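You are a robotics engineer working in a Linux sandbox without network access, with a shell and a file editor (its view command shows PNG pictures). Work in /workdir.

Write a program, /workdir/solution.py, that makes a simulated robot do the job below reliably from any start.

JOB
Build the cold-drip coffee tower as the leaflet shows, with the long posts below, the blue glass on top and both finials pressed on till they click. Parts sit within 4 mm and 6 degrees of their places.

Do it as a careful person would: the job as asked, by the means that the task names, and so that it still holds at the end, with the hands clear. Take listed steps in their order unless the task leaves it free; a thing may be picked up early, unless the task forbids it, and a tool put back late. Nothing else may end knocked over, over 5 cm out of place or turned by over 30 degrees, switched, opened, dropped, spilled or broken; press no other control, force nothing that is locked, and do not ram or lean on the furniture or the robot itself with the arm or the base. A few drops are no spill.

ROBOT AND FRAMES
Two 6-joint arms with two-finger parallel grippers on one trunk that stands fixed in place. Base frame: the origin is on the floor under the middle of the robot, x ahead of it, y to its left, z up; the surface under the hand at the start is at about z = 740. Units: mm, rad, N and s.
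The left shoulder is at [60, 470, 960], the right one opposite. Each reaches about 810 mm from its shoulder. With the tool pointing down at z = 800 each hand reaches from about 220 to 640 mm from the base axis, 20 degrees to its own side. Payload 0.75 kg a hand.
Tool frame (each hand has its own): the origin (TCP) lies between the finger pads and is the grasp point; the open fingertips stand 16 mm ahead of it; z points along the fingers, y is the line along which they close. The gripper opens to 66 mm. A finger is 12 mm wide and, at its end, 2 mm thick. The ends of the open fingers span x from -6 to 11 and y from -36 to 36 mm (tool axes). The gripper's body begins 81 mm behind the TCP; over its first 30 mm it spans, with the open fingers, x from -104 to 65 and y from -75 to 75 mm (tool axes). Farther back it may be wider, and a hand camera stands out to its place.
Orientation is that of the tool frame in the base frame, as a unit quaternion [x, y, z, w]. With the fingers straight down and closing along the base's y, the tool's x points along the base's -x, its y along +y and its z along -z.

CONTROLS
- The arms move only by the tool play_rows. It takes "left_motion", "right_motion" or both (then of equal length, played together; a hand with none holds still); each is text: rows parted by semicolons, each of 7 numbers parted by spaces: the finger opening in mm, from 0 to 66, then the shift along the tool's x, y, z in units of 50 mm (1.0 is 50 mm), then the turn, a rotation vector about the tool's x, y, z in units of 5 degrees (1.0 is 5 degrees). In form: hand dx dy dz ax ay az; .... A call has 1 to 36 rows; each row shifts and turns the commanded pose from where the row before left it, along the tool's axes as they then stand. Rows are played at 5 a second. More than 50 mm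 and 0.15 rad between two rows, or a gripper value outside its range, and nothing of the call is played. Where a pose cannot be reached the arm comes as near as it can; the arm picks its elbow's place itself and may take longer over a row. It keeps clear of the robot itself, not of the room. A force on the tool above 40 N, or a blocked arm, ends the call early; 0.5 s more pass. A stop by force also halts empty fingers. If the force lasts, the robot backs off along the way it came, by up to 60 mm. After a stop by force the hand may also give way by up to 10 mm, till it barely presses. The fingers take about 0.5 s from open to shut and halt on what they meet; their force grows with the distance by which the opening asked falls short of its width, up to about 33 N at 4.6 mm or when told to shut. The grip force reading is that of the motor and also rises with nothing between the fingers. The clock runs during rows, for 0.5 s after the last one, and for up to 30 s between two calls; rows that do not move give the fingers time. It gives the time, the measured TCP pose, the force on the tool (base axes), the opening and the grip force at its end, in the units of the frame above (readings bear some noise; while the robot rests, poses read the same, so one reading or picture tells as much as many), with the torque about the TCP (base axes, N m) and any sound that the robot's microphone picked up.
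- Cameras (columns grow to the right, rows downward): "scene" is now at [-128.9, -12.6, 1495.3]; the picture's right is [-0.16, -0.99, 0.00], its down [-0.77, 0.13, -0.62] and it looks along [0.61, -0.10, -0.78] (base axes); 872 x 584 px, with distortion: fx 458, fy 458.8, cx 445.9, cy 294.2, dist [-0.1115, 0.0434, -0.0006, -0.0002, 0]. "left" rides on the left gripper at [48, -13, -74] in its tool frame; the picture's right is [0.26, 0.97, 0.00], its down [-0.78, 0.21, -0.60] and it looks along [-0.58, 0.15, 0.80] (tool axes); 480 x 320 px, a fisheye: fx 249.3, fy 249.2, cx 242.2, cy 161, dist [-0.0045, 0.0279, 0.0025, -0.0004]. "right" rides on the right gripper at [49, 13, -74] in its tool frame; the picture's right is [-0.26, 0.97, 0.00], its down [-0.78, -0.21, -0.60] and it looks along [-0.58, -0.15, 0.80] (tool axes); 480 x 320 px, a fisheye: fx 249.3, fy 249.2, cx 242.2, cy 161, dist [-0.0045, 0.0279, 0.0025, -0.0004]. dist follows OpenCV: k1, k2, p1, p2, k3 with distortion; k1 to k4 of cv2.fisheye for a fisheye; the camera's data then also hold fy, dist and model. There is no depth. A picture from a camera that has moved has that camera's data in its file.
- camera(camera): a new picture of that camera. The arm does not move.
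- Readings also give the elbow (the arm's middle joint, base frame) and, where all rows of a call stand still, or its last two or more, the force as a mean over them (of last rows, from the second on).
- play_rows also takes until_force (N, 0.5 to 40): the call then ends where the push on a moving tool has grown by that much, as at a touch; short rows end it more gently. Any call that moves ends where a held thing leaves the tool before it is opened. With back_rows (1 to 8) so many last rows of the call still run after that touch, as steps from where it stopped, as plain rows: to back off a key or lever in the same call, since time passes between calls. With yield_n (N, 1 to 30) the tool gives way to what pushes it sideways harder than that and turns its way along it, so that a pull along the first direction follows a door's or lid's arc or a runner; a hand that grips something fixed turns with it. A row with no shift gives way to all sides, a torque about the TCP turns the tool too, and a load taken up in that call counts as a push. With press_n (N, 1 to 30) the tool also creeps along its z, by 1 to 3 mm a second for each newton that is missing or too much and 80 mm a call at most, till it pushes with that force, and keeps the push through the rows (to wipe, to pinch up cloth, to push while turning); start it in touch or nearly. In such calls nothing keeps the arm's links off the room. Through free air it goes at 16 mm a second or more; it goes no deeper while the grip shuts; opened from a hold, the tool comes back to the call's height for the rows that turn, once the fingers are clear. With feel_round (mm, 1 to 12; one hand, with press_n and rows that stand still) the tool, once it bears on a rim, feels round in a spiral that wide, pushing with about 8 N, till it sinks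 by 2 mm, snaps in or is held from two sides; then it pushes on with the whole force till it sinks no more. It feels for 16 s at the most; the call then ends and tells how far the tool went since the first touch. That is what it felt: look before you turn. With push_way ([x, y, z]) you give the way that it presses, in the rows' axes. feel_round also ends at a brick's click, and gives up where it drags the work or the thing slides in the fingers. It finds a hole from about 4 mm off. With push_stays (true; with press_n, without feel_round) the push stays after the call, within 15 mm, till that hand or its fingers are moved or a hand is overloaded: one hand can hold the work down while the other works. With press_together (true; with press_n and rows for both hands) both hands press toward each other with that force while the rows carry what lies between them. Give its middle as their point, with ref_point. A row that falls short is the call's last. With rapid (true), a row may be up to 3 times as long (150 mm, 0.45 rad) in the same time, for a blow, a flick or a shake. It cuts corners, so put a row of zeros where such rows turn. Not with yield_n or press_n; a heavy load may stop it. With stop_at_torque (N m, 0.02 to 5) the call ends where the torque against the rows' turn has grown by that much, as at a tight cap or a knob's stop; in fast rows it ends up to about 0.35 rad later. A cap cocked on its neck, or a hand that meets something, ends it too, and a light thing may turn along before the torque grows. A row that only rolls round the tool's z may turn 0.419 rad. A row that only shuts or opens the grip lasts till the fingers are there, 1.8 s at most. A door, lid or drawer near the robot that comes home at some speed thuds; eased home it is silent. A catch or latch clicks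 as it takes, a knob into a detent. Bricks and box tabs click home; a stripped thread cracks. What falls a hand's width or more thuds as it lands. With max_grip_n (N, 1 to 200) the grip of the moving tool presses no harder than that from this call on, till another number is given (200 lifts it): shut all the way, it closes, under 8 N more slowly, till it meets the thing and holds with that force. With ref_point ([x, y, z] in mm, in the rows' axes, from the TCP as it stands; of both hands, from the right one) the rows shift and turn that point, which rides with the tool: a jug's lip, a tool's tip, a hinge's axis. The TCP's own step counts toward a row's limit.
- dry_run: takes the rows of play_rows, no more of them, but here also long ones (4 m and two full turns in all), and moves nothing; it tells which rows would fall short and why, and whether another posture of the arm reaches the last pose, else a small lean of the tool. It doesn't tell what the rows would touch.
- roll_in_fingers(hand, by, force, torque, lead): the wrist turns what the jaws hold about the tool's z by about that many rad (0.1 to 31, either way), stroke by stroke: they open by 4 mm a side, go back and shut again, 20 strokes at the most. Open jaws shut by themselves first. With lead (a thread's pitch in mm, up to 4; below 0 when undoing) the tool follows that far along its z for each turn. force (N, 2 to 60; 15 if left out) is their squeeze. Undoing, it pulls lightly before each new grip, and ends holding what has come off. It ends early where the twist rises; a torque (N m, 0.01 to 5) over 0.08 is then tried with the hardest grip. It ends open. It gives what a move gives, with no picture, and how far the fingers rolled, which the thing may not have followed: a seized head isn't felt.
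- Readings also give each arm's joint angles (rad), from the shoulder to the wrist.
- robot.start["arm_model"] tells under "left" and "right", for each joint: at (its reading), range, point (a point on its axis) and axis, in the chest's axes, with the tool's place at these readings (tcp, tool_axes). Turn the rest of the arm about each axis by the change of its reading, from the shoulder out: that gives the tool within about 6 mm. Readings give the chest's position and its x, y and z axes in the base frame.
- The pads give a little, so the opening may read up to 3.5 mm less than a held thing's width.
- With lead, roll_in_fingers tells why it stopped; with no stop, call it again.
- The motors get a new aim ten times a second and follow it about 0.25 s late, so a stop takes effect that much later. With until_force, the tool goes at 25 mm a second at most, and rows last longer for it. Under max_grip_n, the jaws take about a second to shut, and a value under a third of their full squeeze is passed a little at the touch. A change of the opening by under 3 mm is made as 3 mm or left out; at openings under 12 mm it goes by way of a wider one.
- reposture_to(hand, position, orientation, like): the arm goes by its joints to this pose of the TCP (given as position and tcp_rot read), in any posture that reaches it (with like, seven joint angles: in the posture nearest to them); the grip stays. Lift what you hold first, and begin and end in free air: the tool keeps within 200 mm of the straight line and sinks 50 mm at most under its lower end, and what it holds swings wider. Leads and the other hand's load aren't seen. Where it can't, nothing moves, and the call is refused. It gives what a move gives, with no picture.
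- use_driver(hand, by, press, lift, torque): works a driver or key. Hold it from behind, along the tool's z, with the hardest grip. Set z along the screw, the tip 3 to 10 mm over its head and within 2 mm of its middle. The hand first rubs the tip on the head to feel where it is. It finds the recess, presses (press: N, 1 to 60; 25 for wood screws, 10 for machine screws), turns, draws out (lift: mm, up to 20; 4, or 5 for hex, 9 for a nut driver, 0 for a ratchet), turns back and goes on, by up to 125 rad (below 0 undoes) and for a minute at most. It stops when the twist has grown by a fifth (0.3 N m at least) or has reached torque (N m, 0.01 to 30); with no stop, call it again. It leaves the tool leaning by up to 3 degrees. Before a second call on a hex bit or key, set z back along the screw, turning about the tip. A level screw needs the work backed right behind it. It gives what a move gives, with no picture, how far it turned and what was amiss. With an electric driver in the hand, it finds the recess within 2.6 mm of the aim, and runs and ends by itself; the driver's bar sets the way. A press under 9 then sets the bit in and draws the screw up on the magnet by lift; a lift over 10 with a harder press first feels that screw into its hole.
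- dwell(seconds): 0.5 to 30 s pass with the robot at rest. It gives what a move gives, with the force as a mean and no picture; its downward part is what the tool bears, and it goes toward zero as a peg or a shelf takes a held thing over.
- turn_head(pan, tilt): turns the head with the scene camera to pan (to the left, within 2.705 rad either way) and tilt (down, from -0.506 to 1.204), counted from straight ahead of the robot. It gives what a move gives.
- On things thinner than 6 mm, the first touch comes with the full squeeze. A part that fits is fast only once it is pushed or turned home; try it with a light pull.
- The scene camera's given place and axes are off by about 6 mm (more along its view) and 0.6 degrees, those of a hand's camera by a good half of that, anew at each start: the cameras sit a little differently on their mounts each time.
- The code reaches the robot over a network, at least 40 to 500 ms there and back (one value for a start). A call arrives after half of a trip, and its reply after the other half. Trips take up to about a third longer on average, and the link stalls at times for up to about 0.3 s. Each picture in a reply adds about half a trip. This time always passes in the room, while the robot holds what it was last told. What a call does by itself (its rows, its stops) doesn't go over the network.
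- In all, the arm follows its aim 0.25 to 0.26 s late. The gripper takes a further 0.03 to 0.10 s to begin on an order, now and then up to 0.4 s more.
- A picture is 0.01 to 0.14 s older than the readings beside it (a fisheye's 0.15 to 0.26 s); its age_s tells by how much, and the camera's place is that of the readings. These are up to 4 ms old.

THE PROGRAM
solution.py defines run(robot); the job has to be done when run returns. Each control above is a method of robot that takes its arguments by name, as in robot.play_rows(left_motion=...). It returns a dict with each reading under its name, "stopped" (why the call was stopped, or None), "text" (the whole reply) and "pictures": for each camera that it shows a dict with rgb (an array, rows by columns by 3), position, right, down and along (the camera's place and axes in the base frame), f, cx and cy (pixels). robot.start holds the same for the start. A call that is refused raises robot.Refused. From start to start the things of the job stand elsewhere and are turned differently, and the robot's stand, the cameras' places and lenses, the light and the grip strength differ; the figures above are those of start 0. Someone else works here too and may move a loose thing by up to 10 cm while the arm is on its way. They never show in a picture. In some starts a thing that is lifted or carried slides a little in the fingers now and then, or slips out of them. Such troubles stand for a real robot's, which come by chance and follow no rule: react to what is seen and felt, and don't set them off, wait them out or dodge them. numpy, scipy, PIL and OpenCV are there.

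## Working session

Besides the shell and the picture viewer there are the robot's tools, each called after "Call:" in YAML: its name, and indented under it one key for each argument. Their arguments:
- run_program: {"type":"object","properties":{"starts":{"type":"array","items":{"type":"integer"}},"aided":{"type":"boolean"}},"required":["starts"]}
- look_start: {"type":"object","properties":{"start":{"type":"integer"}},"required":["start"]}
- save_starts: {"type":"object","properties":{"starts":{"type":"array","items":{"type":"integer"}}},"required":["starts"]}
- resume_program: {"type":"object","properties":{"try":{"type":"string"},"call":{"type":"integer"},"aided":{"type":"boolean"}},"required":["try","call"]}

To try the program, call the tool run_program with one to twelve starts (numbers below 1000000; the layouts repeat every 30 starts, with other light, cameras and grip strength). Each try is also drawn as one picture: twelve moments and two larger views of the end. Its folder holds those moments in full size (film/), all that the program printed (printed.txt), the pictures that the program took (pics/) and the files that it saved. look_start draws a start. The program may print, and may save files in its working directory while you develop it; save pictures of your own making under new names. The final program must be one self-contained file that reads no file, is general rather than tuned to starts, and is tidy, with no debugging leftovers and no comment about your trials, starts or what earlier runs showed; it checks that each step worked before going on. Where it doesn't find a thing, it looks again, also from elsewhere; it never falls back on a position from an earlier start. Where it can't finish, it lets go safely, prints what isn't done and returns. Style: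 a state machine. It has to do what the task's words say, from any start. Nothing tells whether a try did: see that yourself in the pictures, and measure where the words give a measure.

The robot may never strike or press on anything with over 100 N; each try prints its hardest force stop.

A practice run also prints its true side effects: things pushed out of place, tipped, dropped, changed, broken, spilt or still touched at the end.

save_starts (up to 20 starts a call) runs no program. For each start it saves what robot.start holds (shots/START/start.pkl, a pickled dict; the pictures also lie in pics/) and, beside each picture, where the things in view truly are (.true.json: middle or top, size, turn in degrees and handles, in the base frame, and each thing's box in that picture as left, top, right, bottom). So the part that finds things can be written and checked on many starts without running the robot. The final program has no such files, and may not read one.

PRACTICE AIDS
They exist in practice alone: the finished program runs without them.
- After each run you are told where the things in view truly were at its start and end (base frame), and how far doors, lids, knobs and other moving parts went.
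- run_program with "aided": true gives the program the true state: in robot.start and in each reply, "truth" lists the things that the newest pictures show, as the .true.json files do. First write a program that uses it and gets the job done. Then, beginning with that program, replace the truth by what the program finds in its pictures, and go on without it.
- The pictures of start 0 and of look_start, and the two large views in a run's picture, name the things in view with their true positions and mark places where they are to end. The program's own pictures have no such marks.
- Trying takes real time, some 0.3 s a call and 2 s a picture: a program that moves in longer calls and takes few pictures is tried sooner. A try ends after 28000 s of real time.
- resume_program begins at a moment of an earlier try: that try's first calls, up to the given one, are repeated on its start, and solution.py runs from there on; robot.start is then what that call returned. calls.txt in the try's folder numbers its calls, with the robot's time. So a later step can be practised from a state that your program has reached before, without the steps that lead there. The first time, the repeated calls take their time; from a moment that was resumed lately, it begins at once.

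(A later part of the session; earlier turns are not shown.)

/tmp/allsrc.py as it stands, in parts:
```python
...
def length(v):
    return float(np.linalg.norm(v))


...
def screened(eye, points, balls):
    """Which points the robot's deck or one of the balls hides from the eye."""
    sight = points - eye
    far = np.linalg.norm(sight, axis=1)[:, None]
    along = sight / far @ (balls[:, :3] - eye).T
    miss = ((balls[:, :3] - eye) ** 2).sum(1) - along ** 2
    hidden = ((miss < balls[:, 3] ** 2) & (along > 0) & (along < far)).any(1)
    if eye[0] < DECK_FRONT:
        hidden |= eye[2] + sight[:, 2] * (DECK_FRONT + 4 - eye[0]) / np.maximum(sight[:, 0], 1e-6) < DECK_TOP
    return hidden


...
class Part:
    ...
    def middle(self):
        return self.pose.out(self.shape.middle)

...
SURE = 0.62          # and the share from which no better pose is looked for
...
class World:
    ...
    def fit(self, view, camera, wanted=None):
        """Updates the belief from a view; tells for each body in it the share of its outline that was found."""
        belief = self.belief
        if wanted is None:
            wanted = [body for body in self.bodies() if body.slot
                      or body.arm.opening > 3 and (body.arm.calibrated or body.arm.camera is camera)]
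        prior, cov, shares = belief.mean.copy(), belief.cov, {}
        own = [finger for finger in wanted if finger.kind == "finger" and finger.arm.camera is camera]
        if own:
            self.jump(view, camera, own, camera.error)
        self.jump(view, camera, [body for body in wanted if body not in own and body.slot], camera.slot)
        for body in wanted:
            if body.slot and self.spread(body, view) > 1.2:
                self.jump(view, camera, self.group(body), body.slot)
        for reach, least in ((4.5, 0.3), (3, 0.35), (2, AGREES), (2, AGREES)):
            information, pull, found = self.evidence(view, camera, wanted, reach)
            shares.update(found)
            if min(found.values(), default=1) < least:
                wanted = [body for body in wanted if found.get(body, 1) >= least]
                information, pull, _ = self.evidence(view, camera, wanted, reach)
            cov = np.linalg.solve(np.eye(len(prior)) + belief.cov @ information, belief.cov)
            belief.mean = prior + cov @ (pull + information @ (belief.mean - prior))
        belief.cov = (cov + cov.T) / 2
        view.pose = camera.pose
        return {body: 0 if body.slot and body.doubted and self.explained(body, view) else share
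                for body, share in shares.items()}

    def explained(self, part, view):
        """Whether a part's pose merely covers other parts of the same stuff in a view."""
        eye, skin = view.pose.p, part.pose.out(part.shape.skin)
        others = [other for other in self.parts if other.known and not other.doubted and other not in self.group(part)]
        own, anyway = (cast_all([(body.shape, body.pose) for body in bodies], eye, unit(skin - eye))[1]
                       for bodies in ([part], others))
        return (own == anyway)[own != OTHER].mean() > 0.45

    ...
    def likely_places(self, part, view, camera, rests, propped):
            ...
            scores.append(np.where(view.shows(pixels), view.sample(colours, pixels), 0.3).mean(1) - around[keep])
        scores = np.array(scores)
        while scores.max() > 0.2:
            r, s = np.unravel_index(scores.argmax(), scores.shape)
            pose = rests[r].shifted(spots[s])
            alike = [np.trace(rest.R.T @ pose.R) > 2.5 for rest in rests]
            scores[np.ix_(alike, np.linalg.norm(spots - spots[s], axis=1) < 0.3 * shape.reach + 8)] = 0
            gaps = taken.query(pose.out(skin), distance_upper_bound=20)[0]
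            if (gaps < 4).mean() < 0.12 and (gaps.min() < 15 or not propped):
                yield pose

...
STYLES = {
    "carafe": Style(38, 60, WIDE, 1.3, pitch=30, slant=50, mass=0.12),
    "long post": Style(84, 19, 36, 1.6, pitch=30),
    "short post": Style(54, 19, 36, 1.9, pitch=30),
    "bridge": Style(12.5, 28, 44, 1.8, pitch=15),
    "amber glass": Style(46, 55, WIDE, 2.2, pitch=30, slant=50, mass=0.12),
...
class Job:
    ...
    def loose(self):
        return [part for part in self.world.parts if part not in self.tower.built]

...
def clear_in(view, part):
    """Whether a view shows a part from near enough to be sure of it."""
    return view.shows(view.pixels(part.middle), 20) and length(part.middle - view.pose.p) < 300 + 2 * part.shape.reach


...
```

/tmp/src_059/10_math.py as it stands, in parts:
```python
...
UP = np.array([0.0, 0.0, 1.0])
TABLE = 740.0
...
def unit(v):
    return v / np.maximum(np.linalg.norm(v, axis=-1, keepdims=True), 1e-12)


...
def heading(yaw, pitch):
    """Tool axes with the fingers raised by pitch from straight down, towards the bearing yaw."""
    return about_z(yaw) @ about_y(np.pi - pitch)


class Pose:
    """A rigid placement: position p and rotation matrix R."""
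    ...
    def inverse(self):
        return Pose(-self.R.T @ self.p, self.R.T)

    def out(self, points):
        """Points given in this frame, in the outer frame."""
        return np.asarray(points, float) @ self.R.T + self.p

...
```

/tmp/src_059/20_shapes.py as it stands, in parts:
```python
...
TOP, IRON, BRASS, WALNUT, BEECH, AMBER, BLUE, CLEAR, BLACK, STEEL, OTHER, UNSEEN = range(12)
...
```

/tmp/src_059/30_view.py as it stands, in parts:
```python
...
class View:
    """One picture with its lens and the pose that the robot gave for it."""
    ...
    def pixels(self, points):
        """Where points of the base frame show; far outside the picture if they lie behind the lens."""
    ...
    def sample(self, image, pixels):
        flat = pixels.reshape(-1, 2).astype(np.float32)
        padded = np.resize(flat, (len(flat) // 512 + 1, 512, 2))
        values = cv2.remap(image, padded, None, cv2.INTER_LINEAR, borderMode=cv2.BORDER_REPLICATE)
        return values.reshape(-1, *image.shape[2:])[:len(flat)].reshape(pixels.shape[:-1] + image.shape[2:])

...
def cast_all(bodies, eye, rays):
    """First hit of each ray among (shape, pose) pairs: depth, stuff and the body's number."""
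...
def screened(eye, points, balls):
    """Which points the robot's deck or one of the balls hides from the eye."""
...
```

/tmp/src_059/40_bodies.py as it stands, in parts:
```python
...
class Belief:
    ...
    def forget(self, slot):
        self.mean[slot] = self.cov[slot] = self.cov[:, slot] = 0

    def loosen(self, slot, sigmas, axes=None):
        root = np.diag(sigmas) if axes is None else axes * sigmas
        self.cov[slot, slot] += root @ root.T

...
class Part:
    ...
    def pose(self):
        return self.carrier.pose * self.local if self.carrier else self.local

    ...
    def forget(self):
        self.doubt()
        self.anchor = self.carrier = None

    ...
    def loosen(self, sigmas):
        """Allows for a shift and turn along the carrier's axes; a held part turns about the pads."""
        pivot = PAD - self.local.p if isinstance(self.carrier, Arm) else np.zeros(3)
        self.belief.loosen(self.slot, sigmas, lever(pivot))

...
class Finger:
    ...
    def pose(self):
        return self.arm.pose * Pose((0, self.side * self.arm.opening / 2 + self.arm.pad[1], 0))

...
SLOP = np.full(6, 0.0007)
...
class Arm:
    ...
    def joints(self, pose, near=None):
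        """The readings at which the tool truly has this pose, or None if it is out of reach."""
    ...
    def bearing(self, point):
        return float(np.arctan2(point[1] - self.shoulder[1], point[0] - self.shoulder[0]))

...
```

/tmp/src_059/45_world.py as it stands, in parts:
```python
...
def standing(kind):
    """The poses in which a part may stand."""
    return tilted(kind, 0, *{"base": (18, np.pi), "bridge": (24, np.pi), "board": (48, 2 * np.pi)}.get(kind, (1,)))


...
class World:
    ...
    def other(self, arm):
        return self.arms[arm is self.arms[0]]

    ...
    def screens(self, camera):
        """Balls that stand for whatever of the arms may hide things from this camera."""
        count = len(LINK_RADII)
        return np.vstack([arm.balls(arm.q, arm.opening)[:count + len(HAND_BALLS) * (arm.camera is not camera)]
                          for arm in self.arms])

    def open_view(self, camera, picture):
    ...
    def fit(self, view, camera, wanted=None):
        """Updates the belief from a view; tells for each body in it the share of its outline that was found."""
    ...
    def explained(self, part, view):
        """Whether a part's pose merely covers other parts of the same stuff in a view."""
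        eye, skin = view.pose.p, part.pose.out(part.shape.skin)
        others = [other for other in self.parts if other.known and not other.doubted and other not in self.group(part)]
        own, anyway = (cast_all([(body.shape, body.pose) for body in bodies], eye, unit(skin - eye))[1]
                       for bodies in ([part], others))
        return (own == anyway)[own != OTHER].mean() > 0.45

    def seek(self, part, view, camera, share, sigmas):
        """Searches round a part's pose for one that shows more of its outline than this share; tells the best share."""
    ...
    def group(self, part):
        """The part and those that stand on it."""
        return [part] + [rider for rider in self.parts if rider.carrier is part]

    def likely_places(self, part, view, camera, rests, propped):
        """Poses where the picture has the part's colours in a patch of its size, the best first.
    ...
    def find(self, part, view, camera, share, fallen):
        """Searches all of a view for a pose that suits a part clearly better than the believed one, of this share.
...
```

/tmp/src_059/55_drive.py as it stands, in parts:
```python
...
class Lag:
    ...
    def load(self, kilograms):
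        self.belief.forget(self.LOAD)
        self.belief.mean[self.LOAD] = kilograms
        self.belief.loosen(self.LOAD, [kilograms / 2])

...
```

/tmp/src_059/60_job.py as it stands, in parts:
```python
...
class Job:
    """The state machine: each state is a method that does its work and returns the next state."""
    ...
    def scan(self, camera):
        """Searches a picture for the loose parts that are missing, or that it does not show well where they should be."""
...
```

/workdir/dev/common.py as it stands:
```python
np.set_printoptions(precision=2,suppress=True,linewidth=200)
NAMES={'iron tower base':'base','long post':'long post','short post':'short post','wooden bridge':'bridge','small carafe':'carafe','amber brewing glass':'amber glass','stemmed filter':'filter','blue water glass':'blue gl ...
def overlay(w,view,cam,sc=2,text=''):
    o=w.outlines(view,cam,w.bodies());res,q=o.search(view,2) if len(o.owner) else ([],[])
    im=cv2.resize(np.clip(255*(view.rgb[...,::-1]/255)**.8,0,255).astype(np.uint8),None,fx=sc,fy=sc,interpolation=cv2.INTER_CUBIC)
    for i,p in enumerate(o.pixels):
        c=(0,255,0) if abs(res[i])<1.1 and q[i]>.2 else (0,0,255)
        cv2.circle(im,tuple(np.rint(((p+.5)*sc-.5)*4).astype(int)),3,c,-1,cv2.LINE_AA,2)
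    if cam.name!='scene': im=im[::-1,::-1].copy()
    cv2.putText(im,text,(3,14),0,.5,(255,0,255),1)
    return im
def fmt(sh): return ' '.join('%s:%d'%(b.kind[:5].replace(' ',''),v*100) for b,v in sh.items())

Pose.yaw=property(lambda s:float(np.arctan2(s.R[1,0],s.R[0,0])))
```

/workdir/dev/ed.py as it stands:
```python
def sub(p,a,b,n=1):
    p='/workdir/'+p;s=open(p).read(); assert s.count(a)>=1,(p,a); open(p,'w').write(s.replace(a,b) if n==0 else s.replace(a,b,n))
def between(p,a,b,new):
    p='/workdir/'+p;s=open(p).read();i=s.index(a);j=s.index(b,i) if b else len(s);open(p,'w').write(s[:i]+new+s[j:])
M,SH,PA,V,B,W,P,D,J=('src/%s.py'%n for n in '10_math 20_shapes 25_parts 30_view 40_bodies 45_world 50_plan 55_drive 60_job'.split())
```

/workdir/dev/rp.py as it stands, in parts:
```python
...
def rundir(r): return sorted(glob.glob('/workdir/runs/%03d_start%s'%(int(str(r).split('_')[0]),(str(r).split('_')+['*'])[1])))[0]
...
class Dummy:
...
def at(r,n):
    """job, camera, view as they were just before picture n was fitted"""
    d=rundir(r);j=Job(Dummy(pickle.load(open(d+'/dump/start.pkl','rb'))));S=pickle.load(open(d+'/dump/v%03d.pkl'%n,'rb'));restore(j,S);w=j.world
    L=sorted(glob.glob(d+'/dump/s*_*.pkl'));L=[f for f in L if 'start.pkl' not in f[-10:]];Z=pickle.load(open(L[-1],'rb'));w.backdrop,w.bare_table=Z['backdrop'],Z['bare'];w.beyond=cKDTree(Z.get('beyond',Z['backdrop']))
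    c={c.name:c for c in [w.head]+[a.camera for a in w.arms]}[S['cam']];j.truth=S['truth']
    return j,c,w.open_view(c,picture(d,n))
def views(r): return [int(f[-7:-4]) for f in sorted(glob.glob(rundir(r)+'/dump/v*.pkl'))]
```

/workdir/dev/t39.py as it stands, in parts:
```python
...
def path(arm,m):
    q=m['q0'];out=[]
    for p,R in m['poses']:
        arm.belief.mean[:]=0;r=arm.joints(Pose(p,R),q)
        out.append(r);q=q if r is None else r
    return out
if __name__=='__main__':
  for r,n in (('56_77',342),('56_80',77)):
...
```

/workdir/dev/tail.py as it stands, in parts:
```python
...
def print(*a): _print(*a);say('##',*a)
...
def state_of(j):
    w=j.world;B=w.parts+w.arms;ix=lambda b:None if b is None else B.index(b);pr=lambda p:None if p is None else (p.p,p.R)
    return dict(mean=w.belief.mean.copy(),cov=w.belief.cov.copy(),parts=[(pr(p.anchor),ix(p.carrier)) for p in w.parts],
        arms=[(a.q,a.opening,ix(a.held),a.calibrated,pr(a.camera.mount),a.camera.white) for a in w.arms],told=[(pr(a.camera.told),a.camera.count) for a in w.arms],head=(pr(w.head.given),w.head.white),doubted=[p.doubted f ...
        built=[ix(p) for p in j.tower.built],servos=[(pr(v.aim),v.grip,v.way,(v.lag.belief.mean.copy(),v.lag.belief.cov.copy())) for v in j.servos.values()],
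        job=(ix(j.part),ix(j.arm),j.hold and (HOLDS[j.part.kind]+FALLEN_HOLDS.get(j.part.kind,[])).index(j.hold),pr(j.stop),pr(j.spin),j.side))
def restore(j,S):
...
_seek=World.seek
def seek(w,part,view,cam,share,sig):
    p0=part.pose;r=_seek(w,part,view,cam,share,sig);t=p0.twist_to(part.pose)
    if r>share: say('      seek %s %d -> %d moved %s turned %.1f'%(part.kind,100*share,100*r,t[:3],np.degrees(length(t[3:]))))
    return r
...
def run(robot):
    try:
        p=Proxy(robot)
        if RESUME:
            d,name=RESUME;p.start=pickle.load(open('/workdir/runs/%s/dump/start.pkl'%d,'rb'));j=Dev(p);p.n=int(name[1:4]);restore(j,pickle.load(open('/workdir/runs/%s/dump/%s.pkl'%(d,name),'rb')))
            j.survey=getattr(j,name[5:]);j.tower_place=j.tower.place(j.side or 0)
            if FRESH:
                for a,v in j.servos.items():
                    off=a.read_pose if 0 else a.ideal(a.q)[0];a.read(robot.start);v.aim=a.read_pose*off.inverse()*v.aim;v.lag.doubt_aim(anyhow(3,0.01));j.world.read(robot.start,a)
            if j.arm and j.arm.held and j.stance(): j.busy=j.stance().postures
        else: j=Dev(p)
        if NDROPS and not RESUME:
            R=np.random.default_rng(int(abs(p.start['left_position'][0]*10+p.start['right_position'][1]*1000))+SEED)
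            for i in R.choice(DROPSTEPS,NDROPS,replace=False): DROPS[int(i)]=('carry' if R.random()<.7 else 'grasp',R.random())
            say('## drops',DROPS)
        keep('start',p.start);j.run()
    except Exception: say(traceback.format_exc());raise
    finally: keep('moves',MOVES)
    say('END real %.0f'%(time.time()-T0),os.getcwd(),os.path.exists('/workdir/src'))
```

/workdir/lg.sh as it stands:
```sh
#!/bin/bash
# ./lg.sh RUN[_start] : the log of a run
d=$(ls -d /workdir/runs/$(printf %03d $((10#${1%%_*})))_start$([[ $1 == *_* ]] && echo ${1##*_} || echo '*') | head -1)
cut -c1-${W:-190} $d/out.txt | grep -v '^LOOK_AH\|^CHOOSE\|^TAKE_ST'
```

```bash
cd /workdir/dev && export OMP_NUM_THREADS=1 && cat > t41.py <<'E'
from rp import *
np.set_printoptions(precision=2,suppress=True,linewidth=200)
def pic(n):
    f='/workdir/runs/059_start98/pics/%s.png'%n;p=json.load(open(f[:-3]+'json'));p['rgb']=cv2.imread(f)[...,::-1].copy();return p
def setup(state='s319_approach',run='60_98'):
    d=rundir(run);j=Job(Dummy(pickle.load(open(d+'/dump/start.pkl','rb'))));restore(j,pickle.load(open(d+'/dump/%s.pkl'%state,'rb')))
    for a in j.world.arms:
        point=np.array([230,-520.0*a.side,1020]);a.q=a.joints(Pose(point,heading(a.bearing(point),0)));a.opening=66
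    return j
def see(j,n):
    w=j.world;p=pic(n);name=n.split('_')[1]
    if name=='scene': return w.head,w.open_view(w.head,p)
    a=[a for a in w.arms if a.name==name][0];m=w.belief.mean.copy();w.belief.mean[:]=0
    a.q=a.joints(View(p).given*a.camera.told.inverse());w.belief.mean=m;w.belief.forget(a.slop);w.belief.loosen(a.slop,SLOP)
    return a.camera,w.open_view(a.camera,p)
if __name__=='__main__':
  for n in ('390_right','399_left'):
    j=setup();w=j.world;f=j.part;print(f.kind,f.pose.p);true=f.pose
    c,v=see(j,n);sh=w.fit(v,c);print(n,'eye',c.pose.p,'share of the true one',sh.get(f),fmt(sh))
    f.forget();print('find',w.find(f,v,c,0,True),f.known and (f.pose.p,f.pose.lean))
E
python3 t41.py; ls ../runs/059_start98/pics | grep png | sed -n '130,175p' | tr '\n' ' '
```

```text
finial [ 208.29 -190.46  740.  ]
390_right eye [ 170.33 -213.33  966.57] share of the true one 0.9703389830508475 base:82 board:97 long:98 long:100 short:76 bridg:76 caraf:100 lid:86 finia:97 finge:100 finge:96 blue:100
find 0 False
finial [ 208.29 -190.46  740.  ]
399_left eye [181.31 125.2  971.39] share of the true one 1.0 base:78 board:94 long:91 long:95 short:80 bridg:70 caraf:91 amber:42 lid:98 finia:100 finge:96 finge:100
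find 0 False
306_left.png 308_right.png 309_left.png 311_right.png 312_left.png 315_right.png 316_scene.png 318_right.png 319_scene.png 321_right.png 322_scene.png 324_right.png 326_right.png 330_right.png 334_right.png 335_left.png 337_right.png 338_left.png 340_right.png 341_left.png 343_right.png 344_left.png 353_right.png 354_scene.png 358_right.png 361_right.png 362_scene.png 363_scene.png 367_right.png 368_scene.png 372_right.png 375_right.png 376_scene.png 377_scene.png 381_right.png 384_scene.png 386_left.png 388_scene.png 390_right.png 391_scene.png 393_right.png 394_scene.png 396_right.png 397_scene.png 399_left.png 400_scene.png 
```

```bash
cd /workdir/dev && export OMP_NUM_THREADS=1 && cat > t42.py <<'E'
from t41 import *
for n in ('390_right','399_left'):
    j=setup();w=j.world;f=j.part;true=f.pose;mid=f.middle
    c,v=see(j,n);f.forget();sh=w.fit(v,c)
    print(n,'beyond',w.beyond.query(true.p)[0],'screened',screened(v.pose.p,(mid+10*UP)[None],w.screens(c)*(1,1,1,.8)))
    col=v.odds[...,sorted(f.shape.stuffs)].sum(-1);size=f.shape.reach*v.focal[0]/(1.3*(v.pose.p[2]-TABLE));px=v.pixels(mid[None])
    print(' px',px,'size',size,'near/around',[v.sample(cv2.blur(col,(int(k*size)|1,)*2),px) for k in (1.2,4)],'probe',v.sample(col,v.pixels(true.out(f.shape.skin))).mean())
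    for p in islice(w.likely_places(f,v,c,standing('finial'),False),8): print('  ',p.p)
E
python3 t42.py
```

```text
390_right beyond 467.64293401125127 screened [False]
 px [[227.83  49.86]] size 13.59273131528284 near/around [array([0.95], dtype=float32), array([0.16], dtype=float32)] probe 0.7321449
   [656. 168. 740.]
   [668. 177. 740.]
   [680. 186. 740.]
   [668. 192. 740.]
   [656. 183. 740.]
   [644. 174. 740.]
   [656. 198. 740.]
   [644. 189. 740.]
399_left beyond 467.64293401125127 screened [False]
 px [[126.89 214.66]] size 13.311100450619312 near/around [array([0.68], dtype=float32), array([0.06], dtype=float32)] probe 0.62922513
   [ 629. -333.  740.]
   [ 638. -345.  740.]
   [ 617. -327.  740.]
   [ 650. -354.  740.]
   [ 623. -345.  740.]
   [ 638. -360.  740.]
   [ 623. -360.  740.]
   [ 611. -339.  740.]
```

```bash
cd /workdir/dev && export OMP_NUM_THREADS=1 && cat > t43.py <<'E'
from t41 import *
import sys
for seed in range(3):
    j=setup('s289_approach');w=j.world;w.random=np.random.default_rng(seed);j.part=j.arm=None
    F=[p for p in w.parts if p.kind=='finial'];ims=[]
    for n in ('315_right','316_scene','318_right','319_scene','321_right','322_scene'):
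        c,v=see(j,n);j.snap=lambda cam:v
        if n[:3]=='315': w.fit(v,c);continue
        j.scan(c);sh=w.fit(v,c)
        print(seed,n,[(p.known and p.pose.p.round(),p.known and round(np.degrees(p.pose.lean)),p.doubted,round(float(sh.get(p,-1)),2)) for p in F])
        ims.append(cv2.resize(overlay(w,v,c,2,n),(720,480)))
    if not seed: cv2.imwrite('../pics/a.png',np.vstack([np.hstack(ims[:2]),np.hstack(ims[2:4])]))
E
python3 t43.py
```

```text
0 316_scene [(array([373., 123., 740.]), 0, False, 1.0), (array([ 413., -108.,  760.]), 0, True, 0.89)]
0 318_right [(array([373., 123., 740.]), 0, False, 1.0), (False, False, True, -1.0)]
0 319_scene [(array([373., 123., 740.]), 0, False, 1.0), (False, False, True, -1.0)]
0 321_right [(array([373., 123., 740.]), 0, False, 1.0), (False, False, True, -1.0)]
0 322_scene [(array([373., 123., 740.]), 0, False, 1.0), (False, False, True, -1.0)]
1 316_scene [(array([373., 123., 740.]), 0, False, 1.0), (array([ 208., -190.,  740.]), 0, False, 0.39)]
1 318_right [(array([373., 123., 740.]), 0, False, 1.0), (array([ 208., -190.,  740.]), 0, False, -1.0)]
1 319_scene [(array([373., 123., 740.]), 0, False, 1.0), (array([ 413., -108.,  760.]), 0, True, 1.0)]
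1 321_right [(array([373., 122., 740.]), 0, False, 1.0), (array([412., -92., 760.]), 0, False, 0.9)]
1 322_scene [(array([373., 122., 740.]), 0, False, 1.0), (array([412., -92., 760.]), 0, False, -1.0)]
2 316_scene [(array([373., 123., 740.]), 0, False, 1.0), (array([ 208., -190.,  740.]), 0, False, 0.39)]
2 318_right [(array([373., 123., 740.]), 0, False, 1.0), (array([ 208., -190.,  740.]), 0, False, -1.0)]
2 319_scene [(array([373., 123., 740.]), 0, False, 1.0), (array([ 208., -190.,  740.]), 0, False, 0.39)]
2 321_right [(array([373., 123., 740.]), 0, False, 1.0), (array([ 208., -190.,  740.]), 0, False, -1.0)]
2 322_scene [(array([373., 123., 740.]), 0, False, 1.0), (array([ 208., -190.,  740.]), 0, False, 0.39)]
```

View /workdir/pics/a.png

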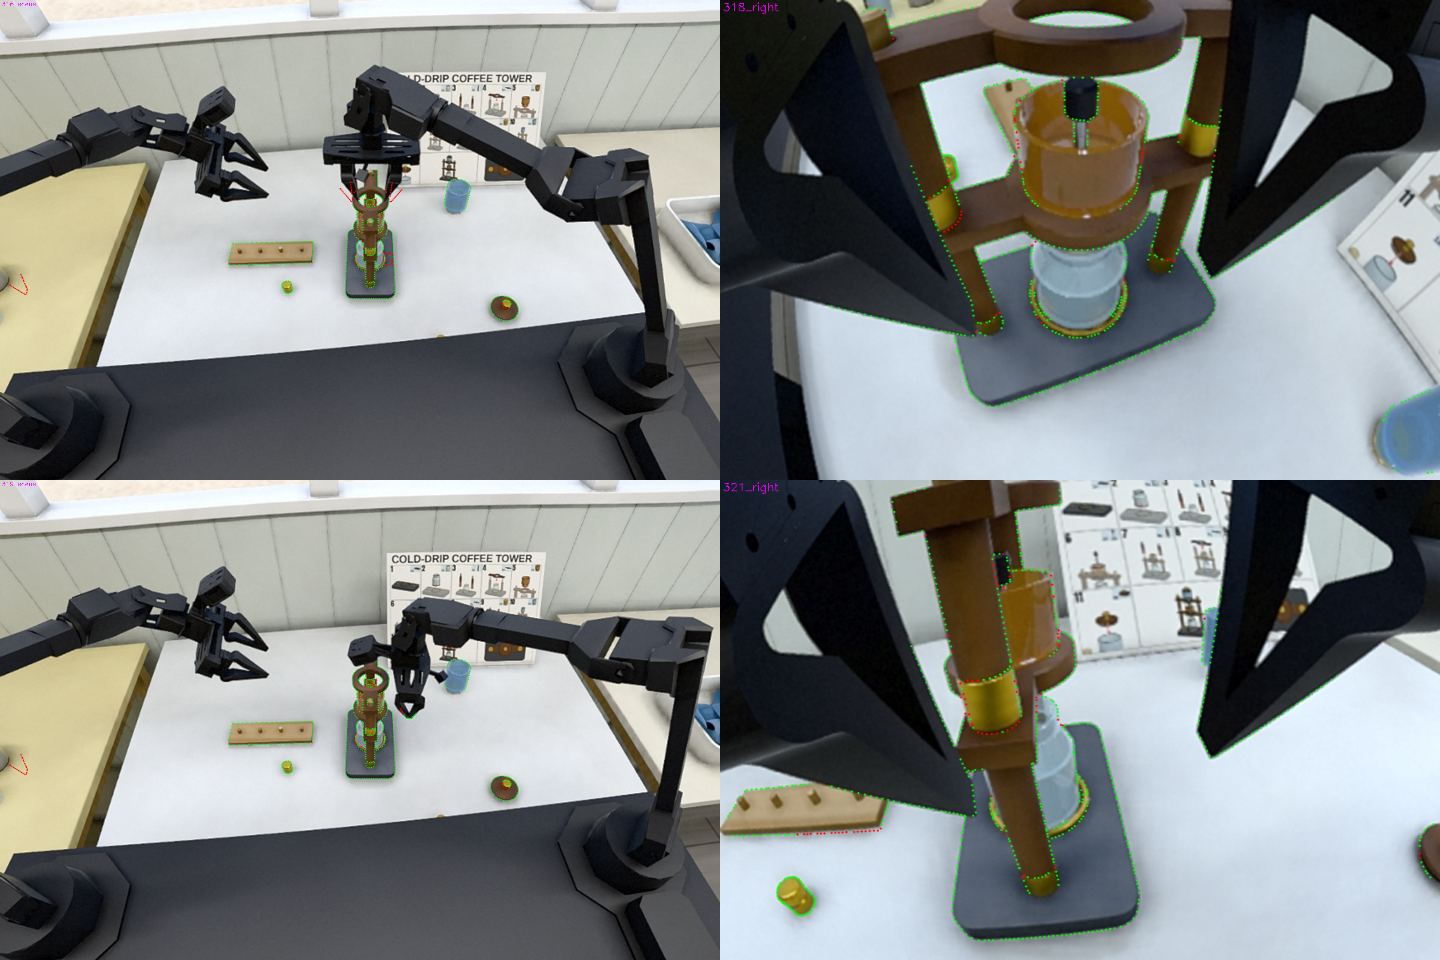

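```bash
cd /workdir && W=200 ./lg.sh 60_93 | grep -B14 -A24 'trouble' | cut -c1-200; grep -n -i -E "left the tool|stopped" runs/059_start93/calls.txt | head; grep -c reposture runs/059_start93/calls.txt; sed -n 1,400p runs/059_start93/calls.txt | awk '{printf "%s%s ", substr($4,1,1), ($1%20==0?"["$1"]":"")}' | cut -c1-1500
```

```text
APPROACH [11] call 344 t 563 real 1199 blue glass right pitch 30 w 58 side 0 stop None at [271.4  91.5 740. ]
   345 571s mv R to [258.  50. 842.] err [-0.8  1.9  1.6] dq [ 2  1 -7  0  4  4] F [-3 -7  3] w 66.0 g 0
   346 look R blue  92 | err [ 4.4 -2.5  0. ] tilt 0 | mean 95 of 5 
   347 573s mv R to [265.  73. 823.] err [ 0.1 -0.1  1.3] dq [-1 -4  6  3 -7 -1] F [-4 -8  1] w 66.0 g 0
   348 look R blue  95 | err [ 4.4 -2.5  0. ] tilt 0 | mean 97 of 5 
   349 575s mv R to [271.  91. 806.] err [0.1 0.6 2. ] dq [ 0 -5  5  3 -8  0] F [-2 -8  2] w 66.0 g 0
   350 576s mv R to [271.  91. 806.] err [0.  1.1 2.3] dq [ 0 -3  0  3 -4  0] F [-1 -4  1] w 66.0 g 0
GRASP [11] call 350 t 576 real 1214 
   352 579s mv R to [271.  92. 834.] err [0.7 1.3 2.9] dq [  0   0 -10  -5  11   2] F [ 1  2 -5] w 59.3 g 30
   353 look R blue  92 | err [ 4.6 -2.7  0.4] tilt 0 | mean 97 of 4 
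CARRY [11] call 353 t 579 real 1220 
   354 581s mv L to [ 391.   17. 1045.] err [-0.5 -0.1 -0.5] dq [  0  -1   3   6  -3 -11] F [ 5 -8  2] w 66.0 g 0
   extra 355 {'stopped': 'stopped in row 5 (right hand): the held thing left the tool; the commanded pose is now the measured one', 'stopped in row 5 (right hand)': 'the held thing left the tool; the 
   355 584s mv R to [ 471.  -77. 1052.] err [-255.2  204.2 -108.7] dq [ 555  189  103  -24 -406  -66] F [ 0 -2  0] w 0.0 g 24
## trouble: the right arm stopped: stopped in row 5 (right hand): the held thing left the tool; the commanded pose is now the measured one
RECOVER [11] call 355 t 584 real 1230 
   357 588s mv R to [209.  94. 965.] err [ 1.1  2.3 12.3] dq [ -1 -15  -6   0  -9  -1] F [ 2 11  0] w 65.6 g 0
   358 look R  | mean 90 of 3 
      find blue glass right fallen True was False 0 -> 0 False cpu 1.0
   359 look S  | mean 85 of 10 filte:57
   360 look S  | mean 86 of 10 filte:57
      find blue glass scene fallen True was False 0 -> 75 (array([260.7, 104.2, 740. ]), 0) cpu 2.5
COMB [11] call 360 t 588 real 1244 
   361 598s mv L to [205. 189. 908.] err [ 2.6  1.5 -5.9] dq [-14  20  -1  11  -3 -28] F [ 3 -6 -1] w 66.0 g 0
   362 look L blue  97 | err [ 4.2 -2.1  0. ] tilt 0 | mean 94 of 15 
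      find blue glass left fallen True was [261.2 104.9 740. ] 97 -> 97 False cpu 0.0
   363 look S blue  87 | err [ 4.1 -2.   0. ] tilt 0 | mean 91 of 12 
APPROACH [11] call 363 t 598 real 1260 blue glass right pitch 30 w 58 side 0 stop None at [261.1 105.  740. ]
   364 605s mv L to [ 230.  520. 1020.] err [ 1.5  1.3 -0.1] dq [ 5 10 -5 -8  0 -2] F [ 0 -1 -4] w 66.0 g 0
   365 607s mv R to [257.  62. 842.] err [0.9 0.2 0. ] dq [ 0  1 -2 -7  0  1] F [1 2 3] w 65.6 g 0
   366 look R blue  92 | err [ 4.1 -2.1  0. ] tilt 0 | mean 93 of 5 
   367 609s mv R to [259.  85. 823.] err [-0.  -0.7  0.4] dq [ 0 -3  6  0 -4  1] F [-3 -7  1] w 65.6 g 0
   368 look R blue  92 | err [ 4.1 -2.2  0. ] tilt 0 | mean 94 of 4 
   369 611s mv R to [261. 104. 807.] err [-0.8  0.1  1.9] dq [ 1 -4  1  3  2 -2] F [-3 -8  0] w 65.6 g 0
   370 612s mv R to [261. 104. 806.] err [1.1 2.1 3. ] dq [ 1 -2 -5 -7 -3 11] F [ 0 -3  1] w 65.6 g 0
GRASP [11] call 370 t 612 real 1278 
   372 616s mv R to [261. 106. 834.] err [ 0.4 -0.3 -1.2] dq [ 0  3 -2 -6  2  7] F [ 1  0 -6] w 59.7 g 30
   373 look R blue  93 | err [ 4.9 -3.1  0.1] tilt 0 | mean 89 of 4 
CARRY [11] call 373 t 616 real 1285 
2
t p p c p c p c p c p p c p c p c p c p[20] c p c p p p p c p c p c p p p c p c p c[40] p p p p c p p c c p c c p c c p c c p c[60] c p p c c p c p c p p p p c p p c c p c[80] c p c c p c c p c c p p c c p c p c p p[100] p c p r p p c c p c c p c c p c c p p c[120] c p r p c p c p p p c p p c c p c c p c[140] c p c c p c c p p c c p c p c p p p c p[160] p c c p c c p c c p c c p p c c p c p c[180] p p p p p c c c p c p c p p p p p c c c[200] p c c p c p c p p p c p p c c p c c p c[220] c p c c p p c c p c p c p p p p c c c p[240] p c c p c c p c c p c c p p c c p c p c[260] p p p p c p p c c p c c p c c p c c p p[280] c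 c p c p c p p p p c p p c c p c c p c[300] c p c c p c c p c c p p c c p c p c p p[320] p p c p p c c p c c p c c p c c p p p p[340] p c c p c c p c p c p p p c p p c c p c[360] c p c c p c c p c c p c c p c c p p p p[380] p c c p c p c p p p c p p p p c c c p c[400] 
```

View /workdir/runs/059_start93/film.png

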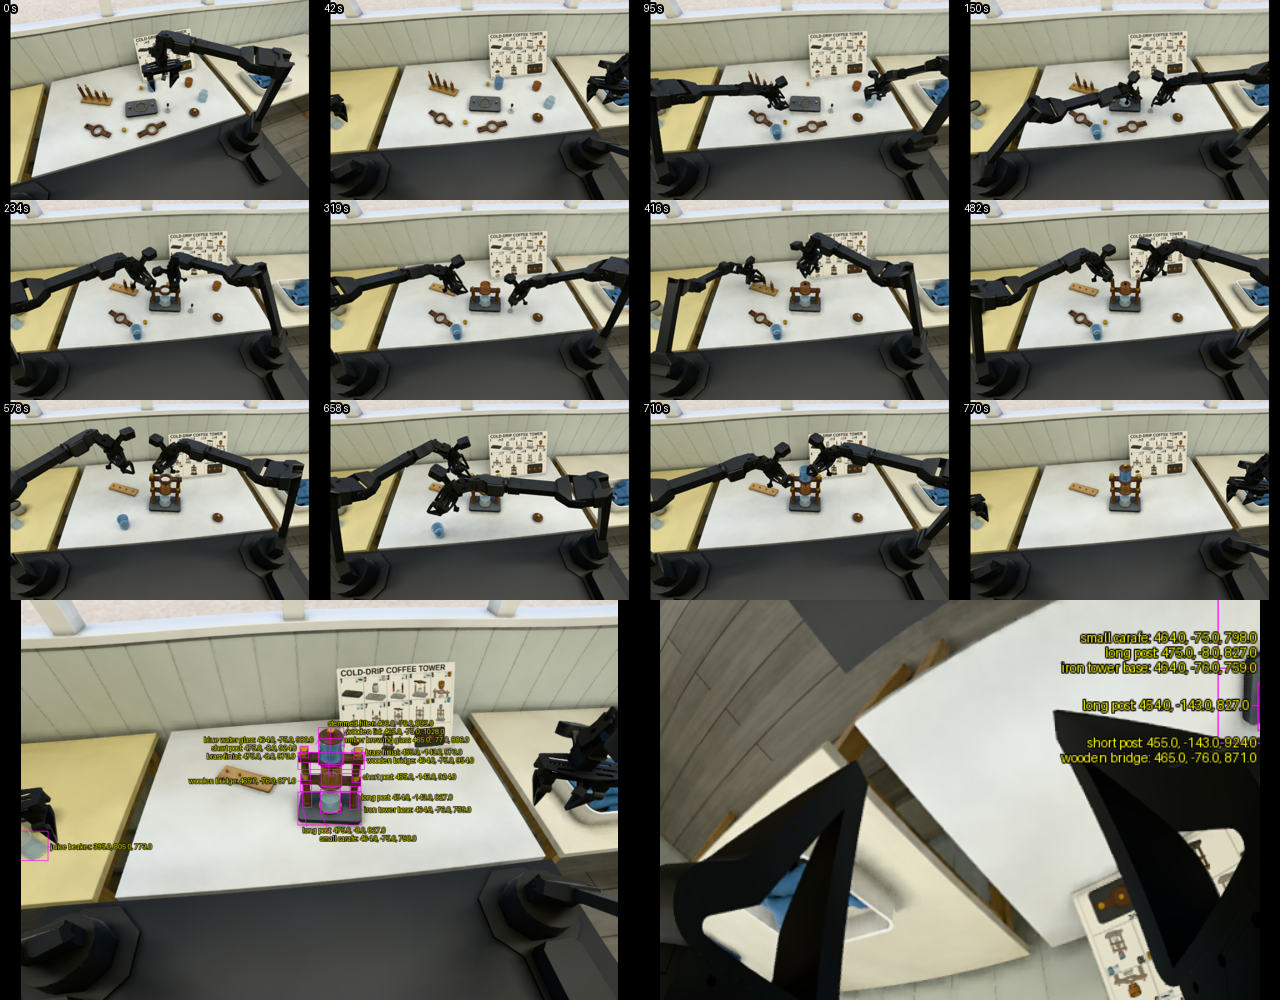

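```bash
cd /workdir/dev && export OMP_NUM_THREADS=1 && cat > e59.py <<'E'
from ed import *
between(W,'''    def explained(self, part, view):''','''    def seek(''','''    def explained(self, part, pose, view):
        """Whether a part at this pose would merely cover others of the same stuff, or lie loose and hidden by them."""
        eye = view.pose.p
        rays = unit(pose.out(part.shape.skin[::1 + len(part.shape.skin) // 150]) - eye)
        others = [(other.shape, other.pose) for other in self.parts
                  if other.known and not other.doubted and other not in self.group(part)]
        (far, own, _), (near, anyway, _) = (cast_all(bodies, eye, rays) for bodies in ([(part.shape, pose)], others))
        same, hidden = (own == anyway)[own != OTHER], (near < far)[own != OTHER]
        return same.mean() > 0.45 or not part.carrier and (same | hidden).mean() > 0.6

''')
sub(W,'self.explained(body, view)','self.explained(body, body.pose, view)')
sub(W,'''(gaps.min() < 15 or not propped):''','''(gaps.min() < 15 or not propped) and not self.explained(part, pose, view):''')
sub(V,'DECK_FRONT + 4 - eye[0]','DECK_FRONT + 10 - eye[0]')
E
python3 e59.py; cat lib.py | head -20; python3 t41.py; python3 t43.py
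```

```text
import glob,pickle,json,os,sys,time
_src=''.join(open(f).read() for f in sorted(glob.glob('/workdir/src/*.py')))
open('/tmp/allsrc.py','w').write(_src)
exec(compile(_src,'/tmp/allsrc.py','exec'))
exec(open('/workdir/dev/common.py').read())
cv2.setNumThreads(1)
def start_truth(s):
    s%=30;T=[]
    for c in('scene','left','right'):
        for t in json.load(open(f'/workdir/shots/{s}/pics/000_{c}.true.json'))['things']:
            if not any(u['name']==t['name'] and u['centre']==t['centre'] for u in T): T.append(t)
    return T
def start_of(s): return pickle.load(open(f'/workdir/shots/{s}/start.pkl','rb'))
def truth_bodies(T):
    return [(NAMES[t['name']],Pose([*t['centre'][:2],740+RACK*(t['foot_top_z'][0]>745)],about_z(np.radians(t['yaw'])))) for t in T if t['name'] in NAMES]
def truth_world(s,start=None):
    w=World(start or start_of(s))
    B=truth_bodies(start_truth(s));ps=[p for k,p in B if k=='long post'];qs=[p for k,p in B if k=='short post']
    B=[(k,p) for k,p in B if k!='board']+[('board',Pose(np.mean([p.p for p in ps+qs],0)*(1,1,0)+(0,0,740),ps[0].R))]
    for k,p in B:
finial [ 208.29 -190.46  740.  ]
390_right eye [ 170.33 -213.33  966.57] share of the true one 0.9703389830508475 base:82 board:97 long:98 long:100 short:76 bridg:76 caraf:100 lid:86 finia:97 finge:100 finge:96 blue:100
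find 0.9745762711864407 (array([ 208.27, -190.4 ,  740.  ]), 0.0)
finial [ 208.29 -190.46  740.  ]
399_left eye [181.31 125.2  971.39] share of the true one 1.0 base:78 board:94 long:91 long:95 short:80 bridg:70 caraf:91 amber:42 lid:98 finia:100 finge:96 finge:100
find 1.0 (array([ 208.19, -190.11,  740.  ]), 0.0)
0 316_scene [(array([373., 123., 740.]), 0, False, 1.0), (array([ 208., -190.,  740.]), 0, False, -1.0)]
0 318_right [(array([373., 123., 740.]), 0, False, 1.0), (array([ 208., -190.,  740.]), 0, False, -1.0)]
0 319_scene [(array([373., 123., 740.]), 0, False, 1.0), (array([ 208., -190.,  740.]), 0, False, -1.0)]
0 321_right [(array([373., 123., 740.]), 0, False, 1.0), (array([ 208., -190.,  740.]), 0, False, -1.0)]
0 322_scene [(array([373., 123., 740.]), 0, False, 1.0), (array([ 208., -190.,  740.]), 0, False, -1.0)]
1 316_scene [(array([373., 123., 740.]), 0, False, 1.0), (array([ 208., -190.,  740.]), 0, False, -1.0)]
1 318_right [(array([373., 123., 740.]), 0, False, 1.0), (array([ 208., -190.,  740.]), 0, False, -1.0)]
1 319_scene [(array([373., 123., 740.]), 0, False, 1.0), (array([ 208., -190.,  740.]), 0, False, -1.0)]
1 321_right [(array([373., 123., 740.]), 0, False, 1.0), (array([ 208., -190.,  740.]), 0, False, -1.0)]
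1 322_scene [(array([373., 123., 740.]), 0, False, 1.0), (array([ 208., -190.,  740.]), 0, False, -1.0)]
2 316_scene [(array([373., 123., 740.]), 0, False, 1.0), (array([ 208., -190.,  740.]), 0, False, -1.0)]
2 318_right [(array([373., 123., 740.]), 0, False, 1.0), (array([ 208., -190.,  740.]), 0, False, -1.0)]
2 319_scene [(array([373., 123., 740.]), 0, False, 1.0), (array([ 208., -190.,  740.]), 0, False, -1.0)]
2 321_right [(array([373., 123., 740.]), 0, False, 1.0), (array([ 208., -190.,  740.]), 0, False, -1.0)]
2 322_scene [(array([373., 123., 740.]), 0, False, 1.0), (array([ 208., -190.,  740.]), 0, False, -1.0)]
```

```bash
cd /workdir/dev && export OMP_NUM_THREADS=1 && sed -i "s#glob.glob('/workdir/src/\*.py')#glob.glob(os.environ.get('SRC','/workdir/src')+'/*.py')#; s#open('/tmp/allsrc.py','w').write(_src)#open('/tmp/allsrc%s.py'%os.environ.get('TAG',''),'w').write(_src)#; s#compile(_src,'/tmp/allsrc.py'#compile(_src,'/tmp/allsrc%s.py'%os.environ.get('TAG','')#" lib.py && cat > t44.py <<'E'
from rp import *
R=np.random.default_rng(1);out=[]
for d in sorted(glob.glob('/workdir/runs/058_*')+glob.glob('/workdir/runs/060_*')+glob.glob('/workdir/runs/049_*')[:0]+sorted(glob.glob('/workdir/runs/049_*'))[:8]):
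    r=os.path.basename(d).replace('start','');V=[n for n in views(r) if n>45]
    for n in R.choice(V,9,replace=False):
        j,c,v=at(r,int(n));w=j.world;sh=w.fit(v,c);S=state_of(j)
        L=[p for p in j.loose() if p.known and not p.doubted and p.carrier is None and p.kind in STYLES]
        for i in R.permutation(20):
            if i>=len(L) or i>2 and L[i].kind!='finial': continue
            p=L[i];restore(j,S);was=p.middle;s0=sh.get(p,-1);p.forget();t0=time.process_time();w.random=np.random.default_rng(0)
            s=w.find(p,v,c,0,True);ok=p.known and length(p.middle-was)<15
            conf=bool(p.known and c is not w.head and s>SURE and clear_in(v,p))
            out.append((r,int(n),c.name,p.kind,int(i),round(float(s0),2),'ok' if ok else 'FALSE' if p.known else 'none',conf,round(float(s),2),round(time.process_time()-t0,1),p.known and p.middle.round().tolist()))
        pickle.dump(out,open('/tmp/t44_%s.pkl'%os.environ['TAG'],'wb'))
E
(TAG=old SRC=/tmp/src_059 timeout 3000 python3 t44.py > /tmp/old.txt 2>&1 &) ; TAG=new timeout 3000 python3 t44.py 2>&1 | tail -5; sleep 5; cat /tmp/old.txt
```

```text
Still running in the background as job /tmp/bash_jobs.1000/8c479ea8700a (pid 13864).
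```

```bash
cd /workdir/dev; pgrep -af t44; cat /tmp/old.txt; cat /tmp/bash_jobs.1000/8c479ea8700a/stdout; cat > t45.py <<'E'
import pickle,collections,sys
T={t:pickle.load(open('/tmp/t44_%s.pkl'%t,'rb')) for t in sys.argv[1:]}
n=min(map(len,T.values()));print('n',[len(v) for v in T.values()])
for t,o in T.items():
    C=collections.Counter(('head' if r[2]=='scene' else 'hand','visible' if r[5]>=.7 else 'unseen',r[6]+('+confirmed' if r[7] and r[6]=='FALSE' else '')) for r in o[:n])
    print(t,'cpu %.0f max %.1f'%(sum(r[9] for r in o[:n]),max(r[9] for r in o[:n])))
    for k in sorted(C): print('   ',k,C[k])
for r in T[sys.argv[-1]][:n]:
    if r[6]=='FALSE' or r[5]>=.7 and r[6]!='ok': print(r)
E
python3 t45.py old new
```

```text
n [566, 566]
old cpu 1147 max 21.7
    ('hand', 'unseen', 'FALSE') 2
    ('hand', 'unseen', 'FALSE+confirmed') 3
    ('hand', 'unseen', 'none') 349
    ('hand', 'visible', 'FALSE') 14
    ('hand', 'visible', 'FALSE+confirmed') 2
    ('hand', 'visible', 'none') 54
    ('hand', 'visible', 'ok') 106
    ('head', 'unseen', 'none') 4
    ('head', 'visible', 'none') 5
    ('head', 'visible', 'ok') 27
new cpu 1188 max 43.6
    ('hand', 'unseen', 'FALSE') 5
    ('hand', 'unseen', 'FALSE+confirmed') 5
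    ('hand', 'unseen', 'none') 344
    ('hand', 'visible', 'FALSE') 15
    ('hand', 'visible', 'FALSE+confirmed') 2
    ('hand', 'visible', 'none') 34
    ('hand', 'visible', 'ok') 125
    ('head', 'unseen', 'FALSE') 1
    ('head', 'unseen', 'none') 3
    ('head', 'visible', 'none') 2
    ('head', 'visible', 'ok') 30
('049_60', 381, 'left', 'lid', 0, 1.0, 'none', False, 0.0, 5.5, False)
('049_60', 58, 'left', 'blue glass', 2, 1.0, 'FALSE', False, 0.93, 2.0, [506.0, -583.0, 775.0])
('049_60', 215, 'right', 'bridge', 0, 1.0, 'none', False, 0.0, 1.4, False)
('049_61', 109, 'right', 'blue glass', 1, 1.0, 'FALSE', False, 0.75, 3.4, [601.0, -79.0, 765.0])
('049_61', 109, 'right', 'bridge', 0, 1.0, 'none', False, 0.0, 1.5, False)
('049_61', 109, 'right', 'finial', 4, -1.0, 'FALSE', False, 0.99, 2.2, [320.0, 177.0, 754.0])
('049_61', 292, 'right', 'blue glass', 0, 1.0, 'none', False, 0.0, 3.5, False)
('049_62', 80, 'left', 'blue glass', 2, 0.96, 'FALSE', False, 0.76, 4.9, [500.0, -516.0, 780.0])
('049_62', 80, 'left', 'bridge', 1, 1.0, 'none', False, 0.0, 1.3, False)
('049_62', 134, 'left', 'amber glass', 2, 1.0, 'FALSE', False, 1.0, 0.4, [544.0, -342.0, 762.0])
('049_62', 59, 'left', 'blue glass', 2, 0.99, 'none', False, 0.0, 0.8, False)
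('049_62', 238, 'left', 'blue glass', 1, 0.95, 'FALSE', False, 0.93, 3.0, [524.0, -608.0, 763.0])
('049_62', 142, 'right', 'finial', 4, -1.0, 'FALSE', True, 0.81, 1.2, [539.0, -4.0, 769.0])
('049_62', 142, 'right', 'finial', 5, -1.0, 'FALSE', True, 0.81, 1.2, [539.0, -4.0, 769.0])
('049_63', 221, 'right', 'bridge', 0, 1.0, 'none', False, 0.0, 1.7, False)
('049_63', 120, 'right', 'bridge', 1, 1.0, 'none', False, 0.0, 0.1, False)
('049_63', 63, 'left', 'bridge', 0, 0.89, 'none', False, 0.0, 1.9, False)
('049_63', 63, 'left', 'finial', 5, 0.0, 'FALSE', False, 1.0, 2.3, [375.0, 91.0, 752.0])
('049_64', 56, 'right', 'bridge', 0, 0.76, 'none', False, 0.0, 1.0, False)
('049_64', 79, 'right', 'finial', 6, 1.0, 'none', False, 0.0, 6.6, False)
('049_64', 79, 'right', 'bridge', 0, 0.96, 'none', False, 0.0, 0.5, False)
('049_64', 79, 'right', 'bridge', 1, 1.0, 'none', False, 0.0, 0.5, False)
('049_64', 143, 'left', 'finial', 4, -1.0, 'FALSE', False, 1.0, 1.0, [329.0, -234.0, 752.0])
('049_64', 75, 'left', 'bridge', 1, 1.0, 'none', False, 0.0, 1.1, False)
('049_64', 101, 'right', 'finial', 5, 0.72, 'none', False, 0.0, 2.1, False)
('049_64', 150, 'right', 'finial', 3, -1.0, 'FALSE', True, 0.86, 3.4, [290.0, 216.0, 752.0])
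('049_65', 53, 'right', 'blue glass', 2, 0.8, 'FALSE', False, 0.95, 1.8, [549.0, -162.0, 768.0])
('049_65', 53, 'right', 'bridge', 0, 0.98, 'none', False, 0.0, 0.9, False)
('049_65', 223, 'scene', 'finial', 3, -1.0, 'FALSE', False, 1.0, 0.3, [590.0, -9.0, 750.0])
('049_65', 296, 'left', 'blue glass', 0, 0.65, 'FALSE', False, 0.89, 2.3, [532.0, -182.0, 770.0])
('049_66', 98, 'right', 'bridge', 1, 0.98, 'none', False, 0.0, 0.8, False)
('049_66', 133, 'right', 'bridge', 0, 0.99, 'none', False, 0.0, 0.7, False)
('049_66', 133, 'right', 'bridge', 1, 1.0, 'none', False, 0.0, 0.6, False)
('049_66', 364, 'right', 'blue glass', 0, 0.92, 'FALSE', True, 0.85, 3.6, [770.0, -220.0, 770.0])
('049_66', 140, 'right', 'bridge', 1, 0.96, 'none', False, 0.0, 0.1, False)
('049_66', 112, 'scene', 'bridge', 1, 1.0, 'none', False, 0.0, 0.3, False)
('049_66', 112, 'scene', 'blue glass', 2, 0.85, 'none', False, 0.0, 1.3, False)
('049_67', 304, 'right', 'lid', 1, 0.93, 'none', False, 0.0, 2.9, False)
('049_67', 304, 'right', 'blue glass', 0, 0.91, 'none', False, 0.0, 0.1, False)
('049_67', 239, 'left', 'finial', 3, 1.0, 'FALSE', False, 1.0, 0.2, [469.0, -265.0, 745.0])
('049_67', 239, 'left', 'blue glass', 0, 0.98, 'none', False, 0.0, 0.1, False)
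('058_86', 288, 'right', 'finial', 3, -1.0, 'FALSE', False, 0.8, 1.0, [782.0, 374.0, 750.0])
('058_86', 339, 'right', 'blue glass', 0, 0.98, 'FALSE', True, 0.91, 2.7, [593.0, -461.0, 776.0])
('058_86', 317, 'right', 'blue glass', 0, 1.0, 'none', False, 0.0, 2.3, False)
('058_87', 106, 'left', 'bridge', 1, 1.0, 'none', False, 0.0, 0.5, False)
('058_87', 341, 'right', 'blue glass', 0, 0.83, 'none', False, 0.0, 5.3, False)
('058_88', 263, 'right', 'finial', 3, -1.0, 'FALSE', True, 0.86, 7.9, [503.0, -249.0, 754.0])
('058_88', 215, 'left', 'finial', 3, 1.0, 'FALSE', False, 1.0, 0.3, [479.0, -259.0, 748.0])
('058_88', 71, 'right', 'bridge', 1, 1.0, 'none', False, 0.0, 1.0, False)
('058_88', 203, 'right', 'bridge', 0, 1.0, 'none', False, 0.0, 0.9, False)
('058_88', 56, 'left', 'bridge', 0, 1.0, 'none', False, 0.0, 0.6, False)
('058_89', 116, 'right', 'amber glass', 2, 1.0, 'none', False, 0.0, 5.2, False)
('058_89', 209, 'right', 'finial', 4, -1.0, 'FALSE', True, 1.0, 1.0, [578.0, -108.0, 752.0])
('058_89', 119, 'right', 'amber glass', 2, 0.96, 'FALSE', False, 0.88, 6.0, [573.0, -194.0, 754.0])
('058_89', 72, 'right', 'bridge', 0, 0.92, 'none', False, 0.0, 0.0, False)
('058_89', 72, 'right', 'bridge', 1, 0.93, 'none', False, 0.0, 0.0, False)
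('058_89', 171, 'left', 'blue glass', 1, 0.88, 'FALSE', False, 0.96, 2.0, [459.0, -459.0, 773.0])
('058_90', 272, 'left', 'blue glass', 0, 0.98, 'FALSE', False, 0.97, 3.2, [522.0, -561.0, 772.0])
('058_90', 272, 'left', 'lid', 1, 0.99, 'none', False, 0.0, 5.9, False)
('058_90', 159, 'left', 'blue glass', 1, 1.0, 'FALSE', False, 1.0, 0.1, [520.0, -582.0, 771.0])
('058_90', 57, 'left', 'blue glass', 2, 0.95, 'FALSE', False, 0.98, 1.7, [522.0, -563.0, 775.0])
('060_93', 194, 'right', 'bridge', 0, 1.0, 'none', False, 0.0, 0.0, False)
('060_98', 186, 'left', 'blue glass', 1, 0.94, 'FALSE', False, 0.95, 2.2, [622.0, -371.0, 769.0])
('060_98', 218, 'left', 'blue glass', 1, 1.0, 'FALSE', False, 0.96, 3.2, [590.0, -323.0, 775.0])
```

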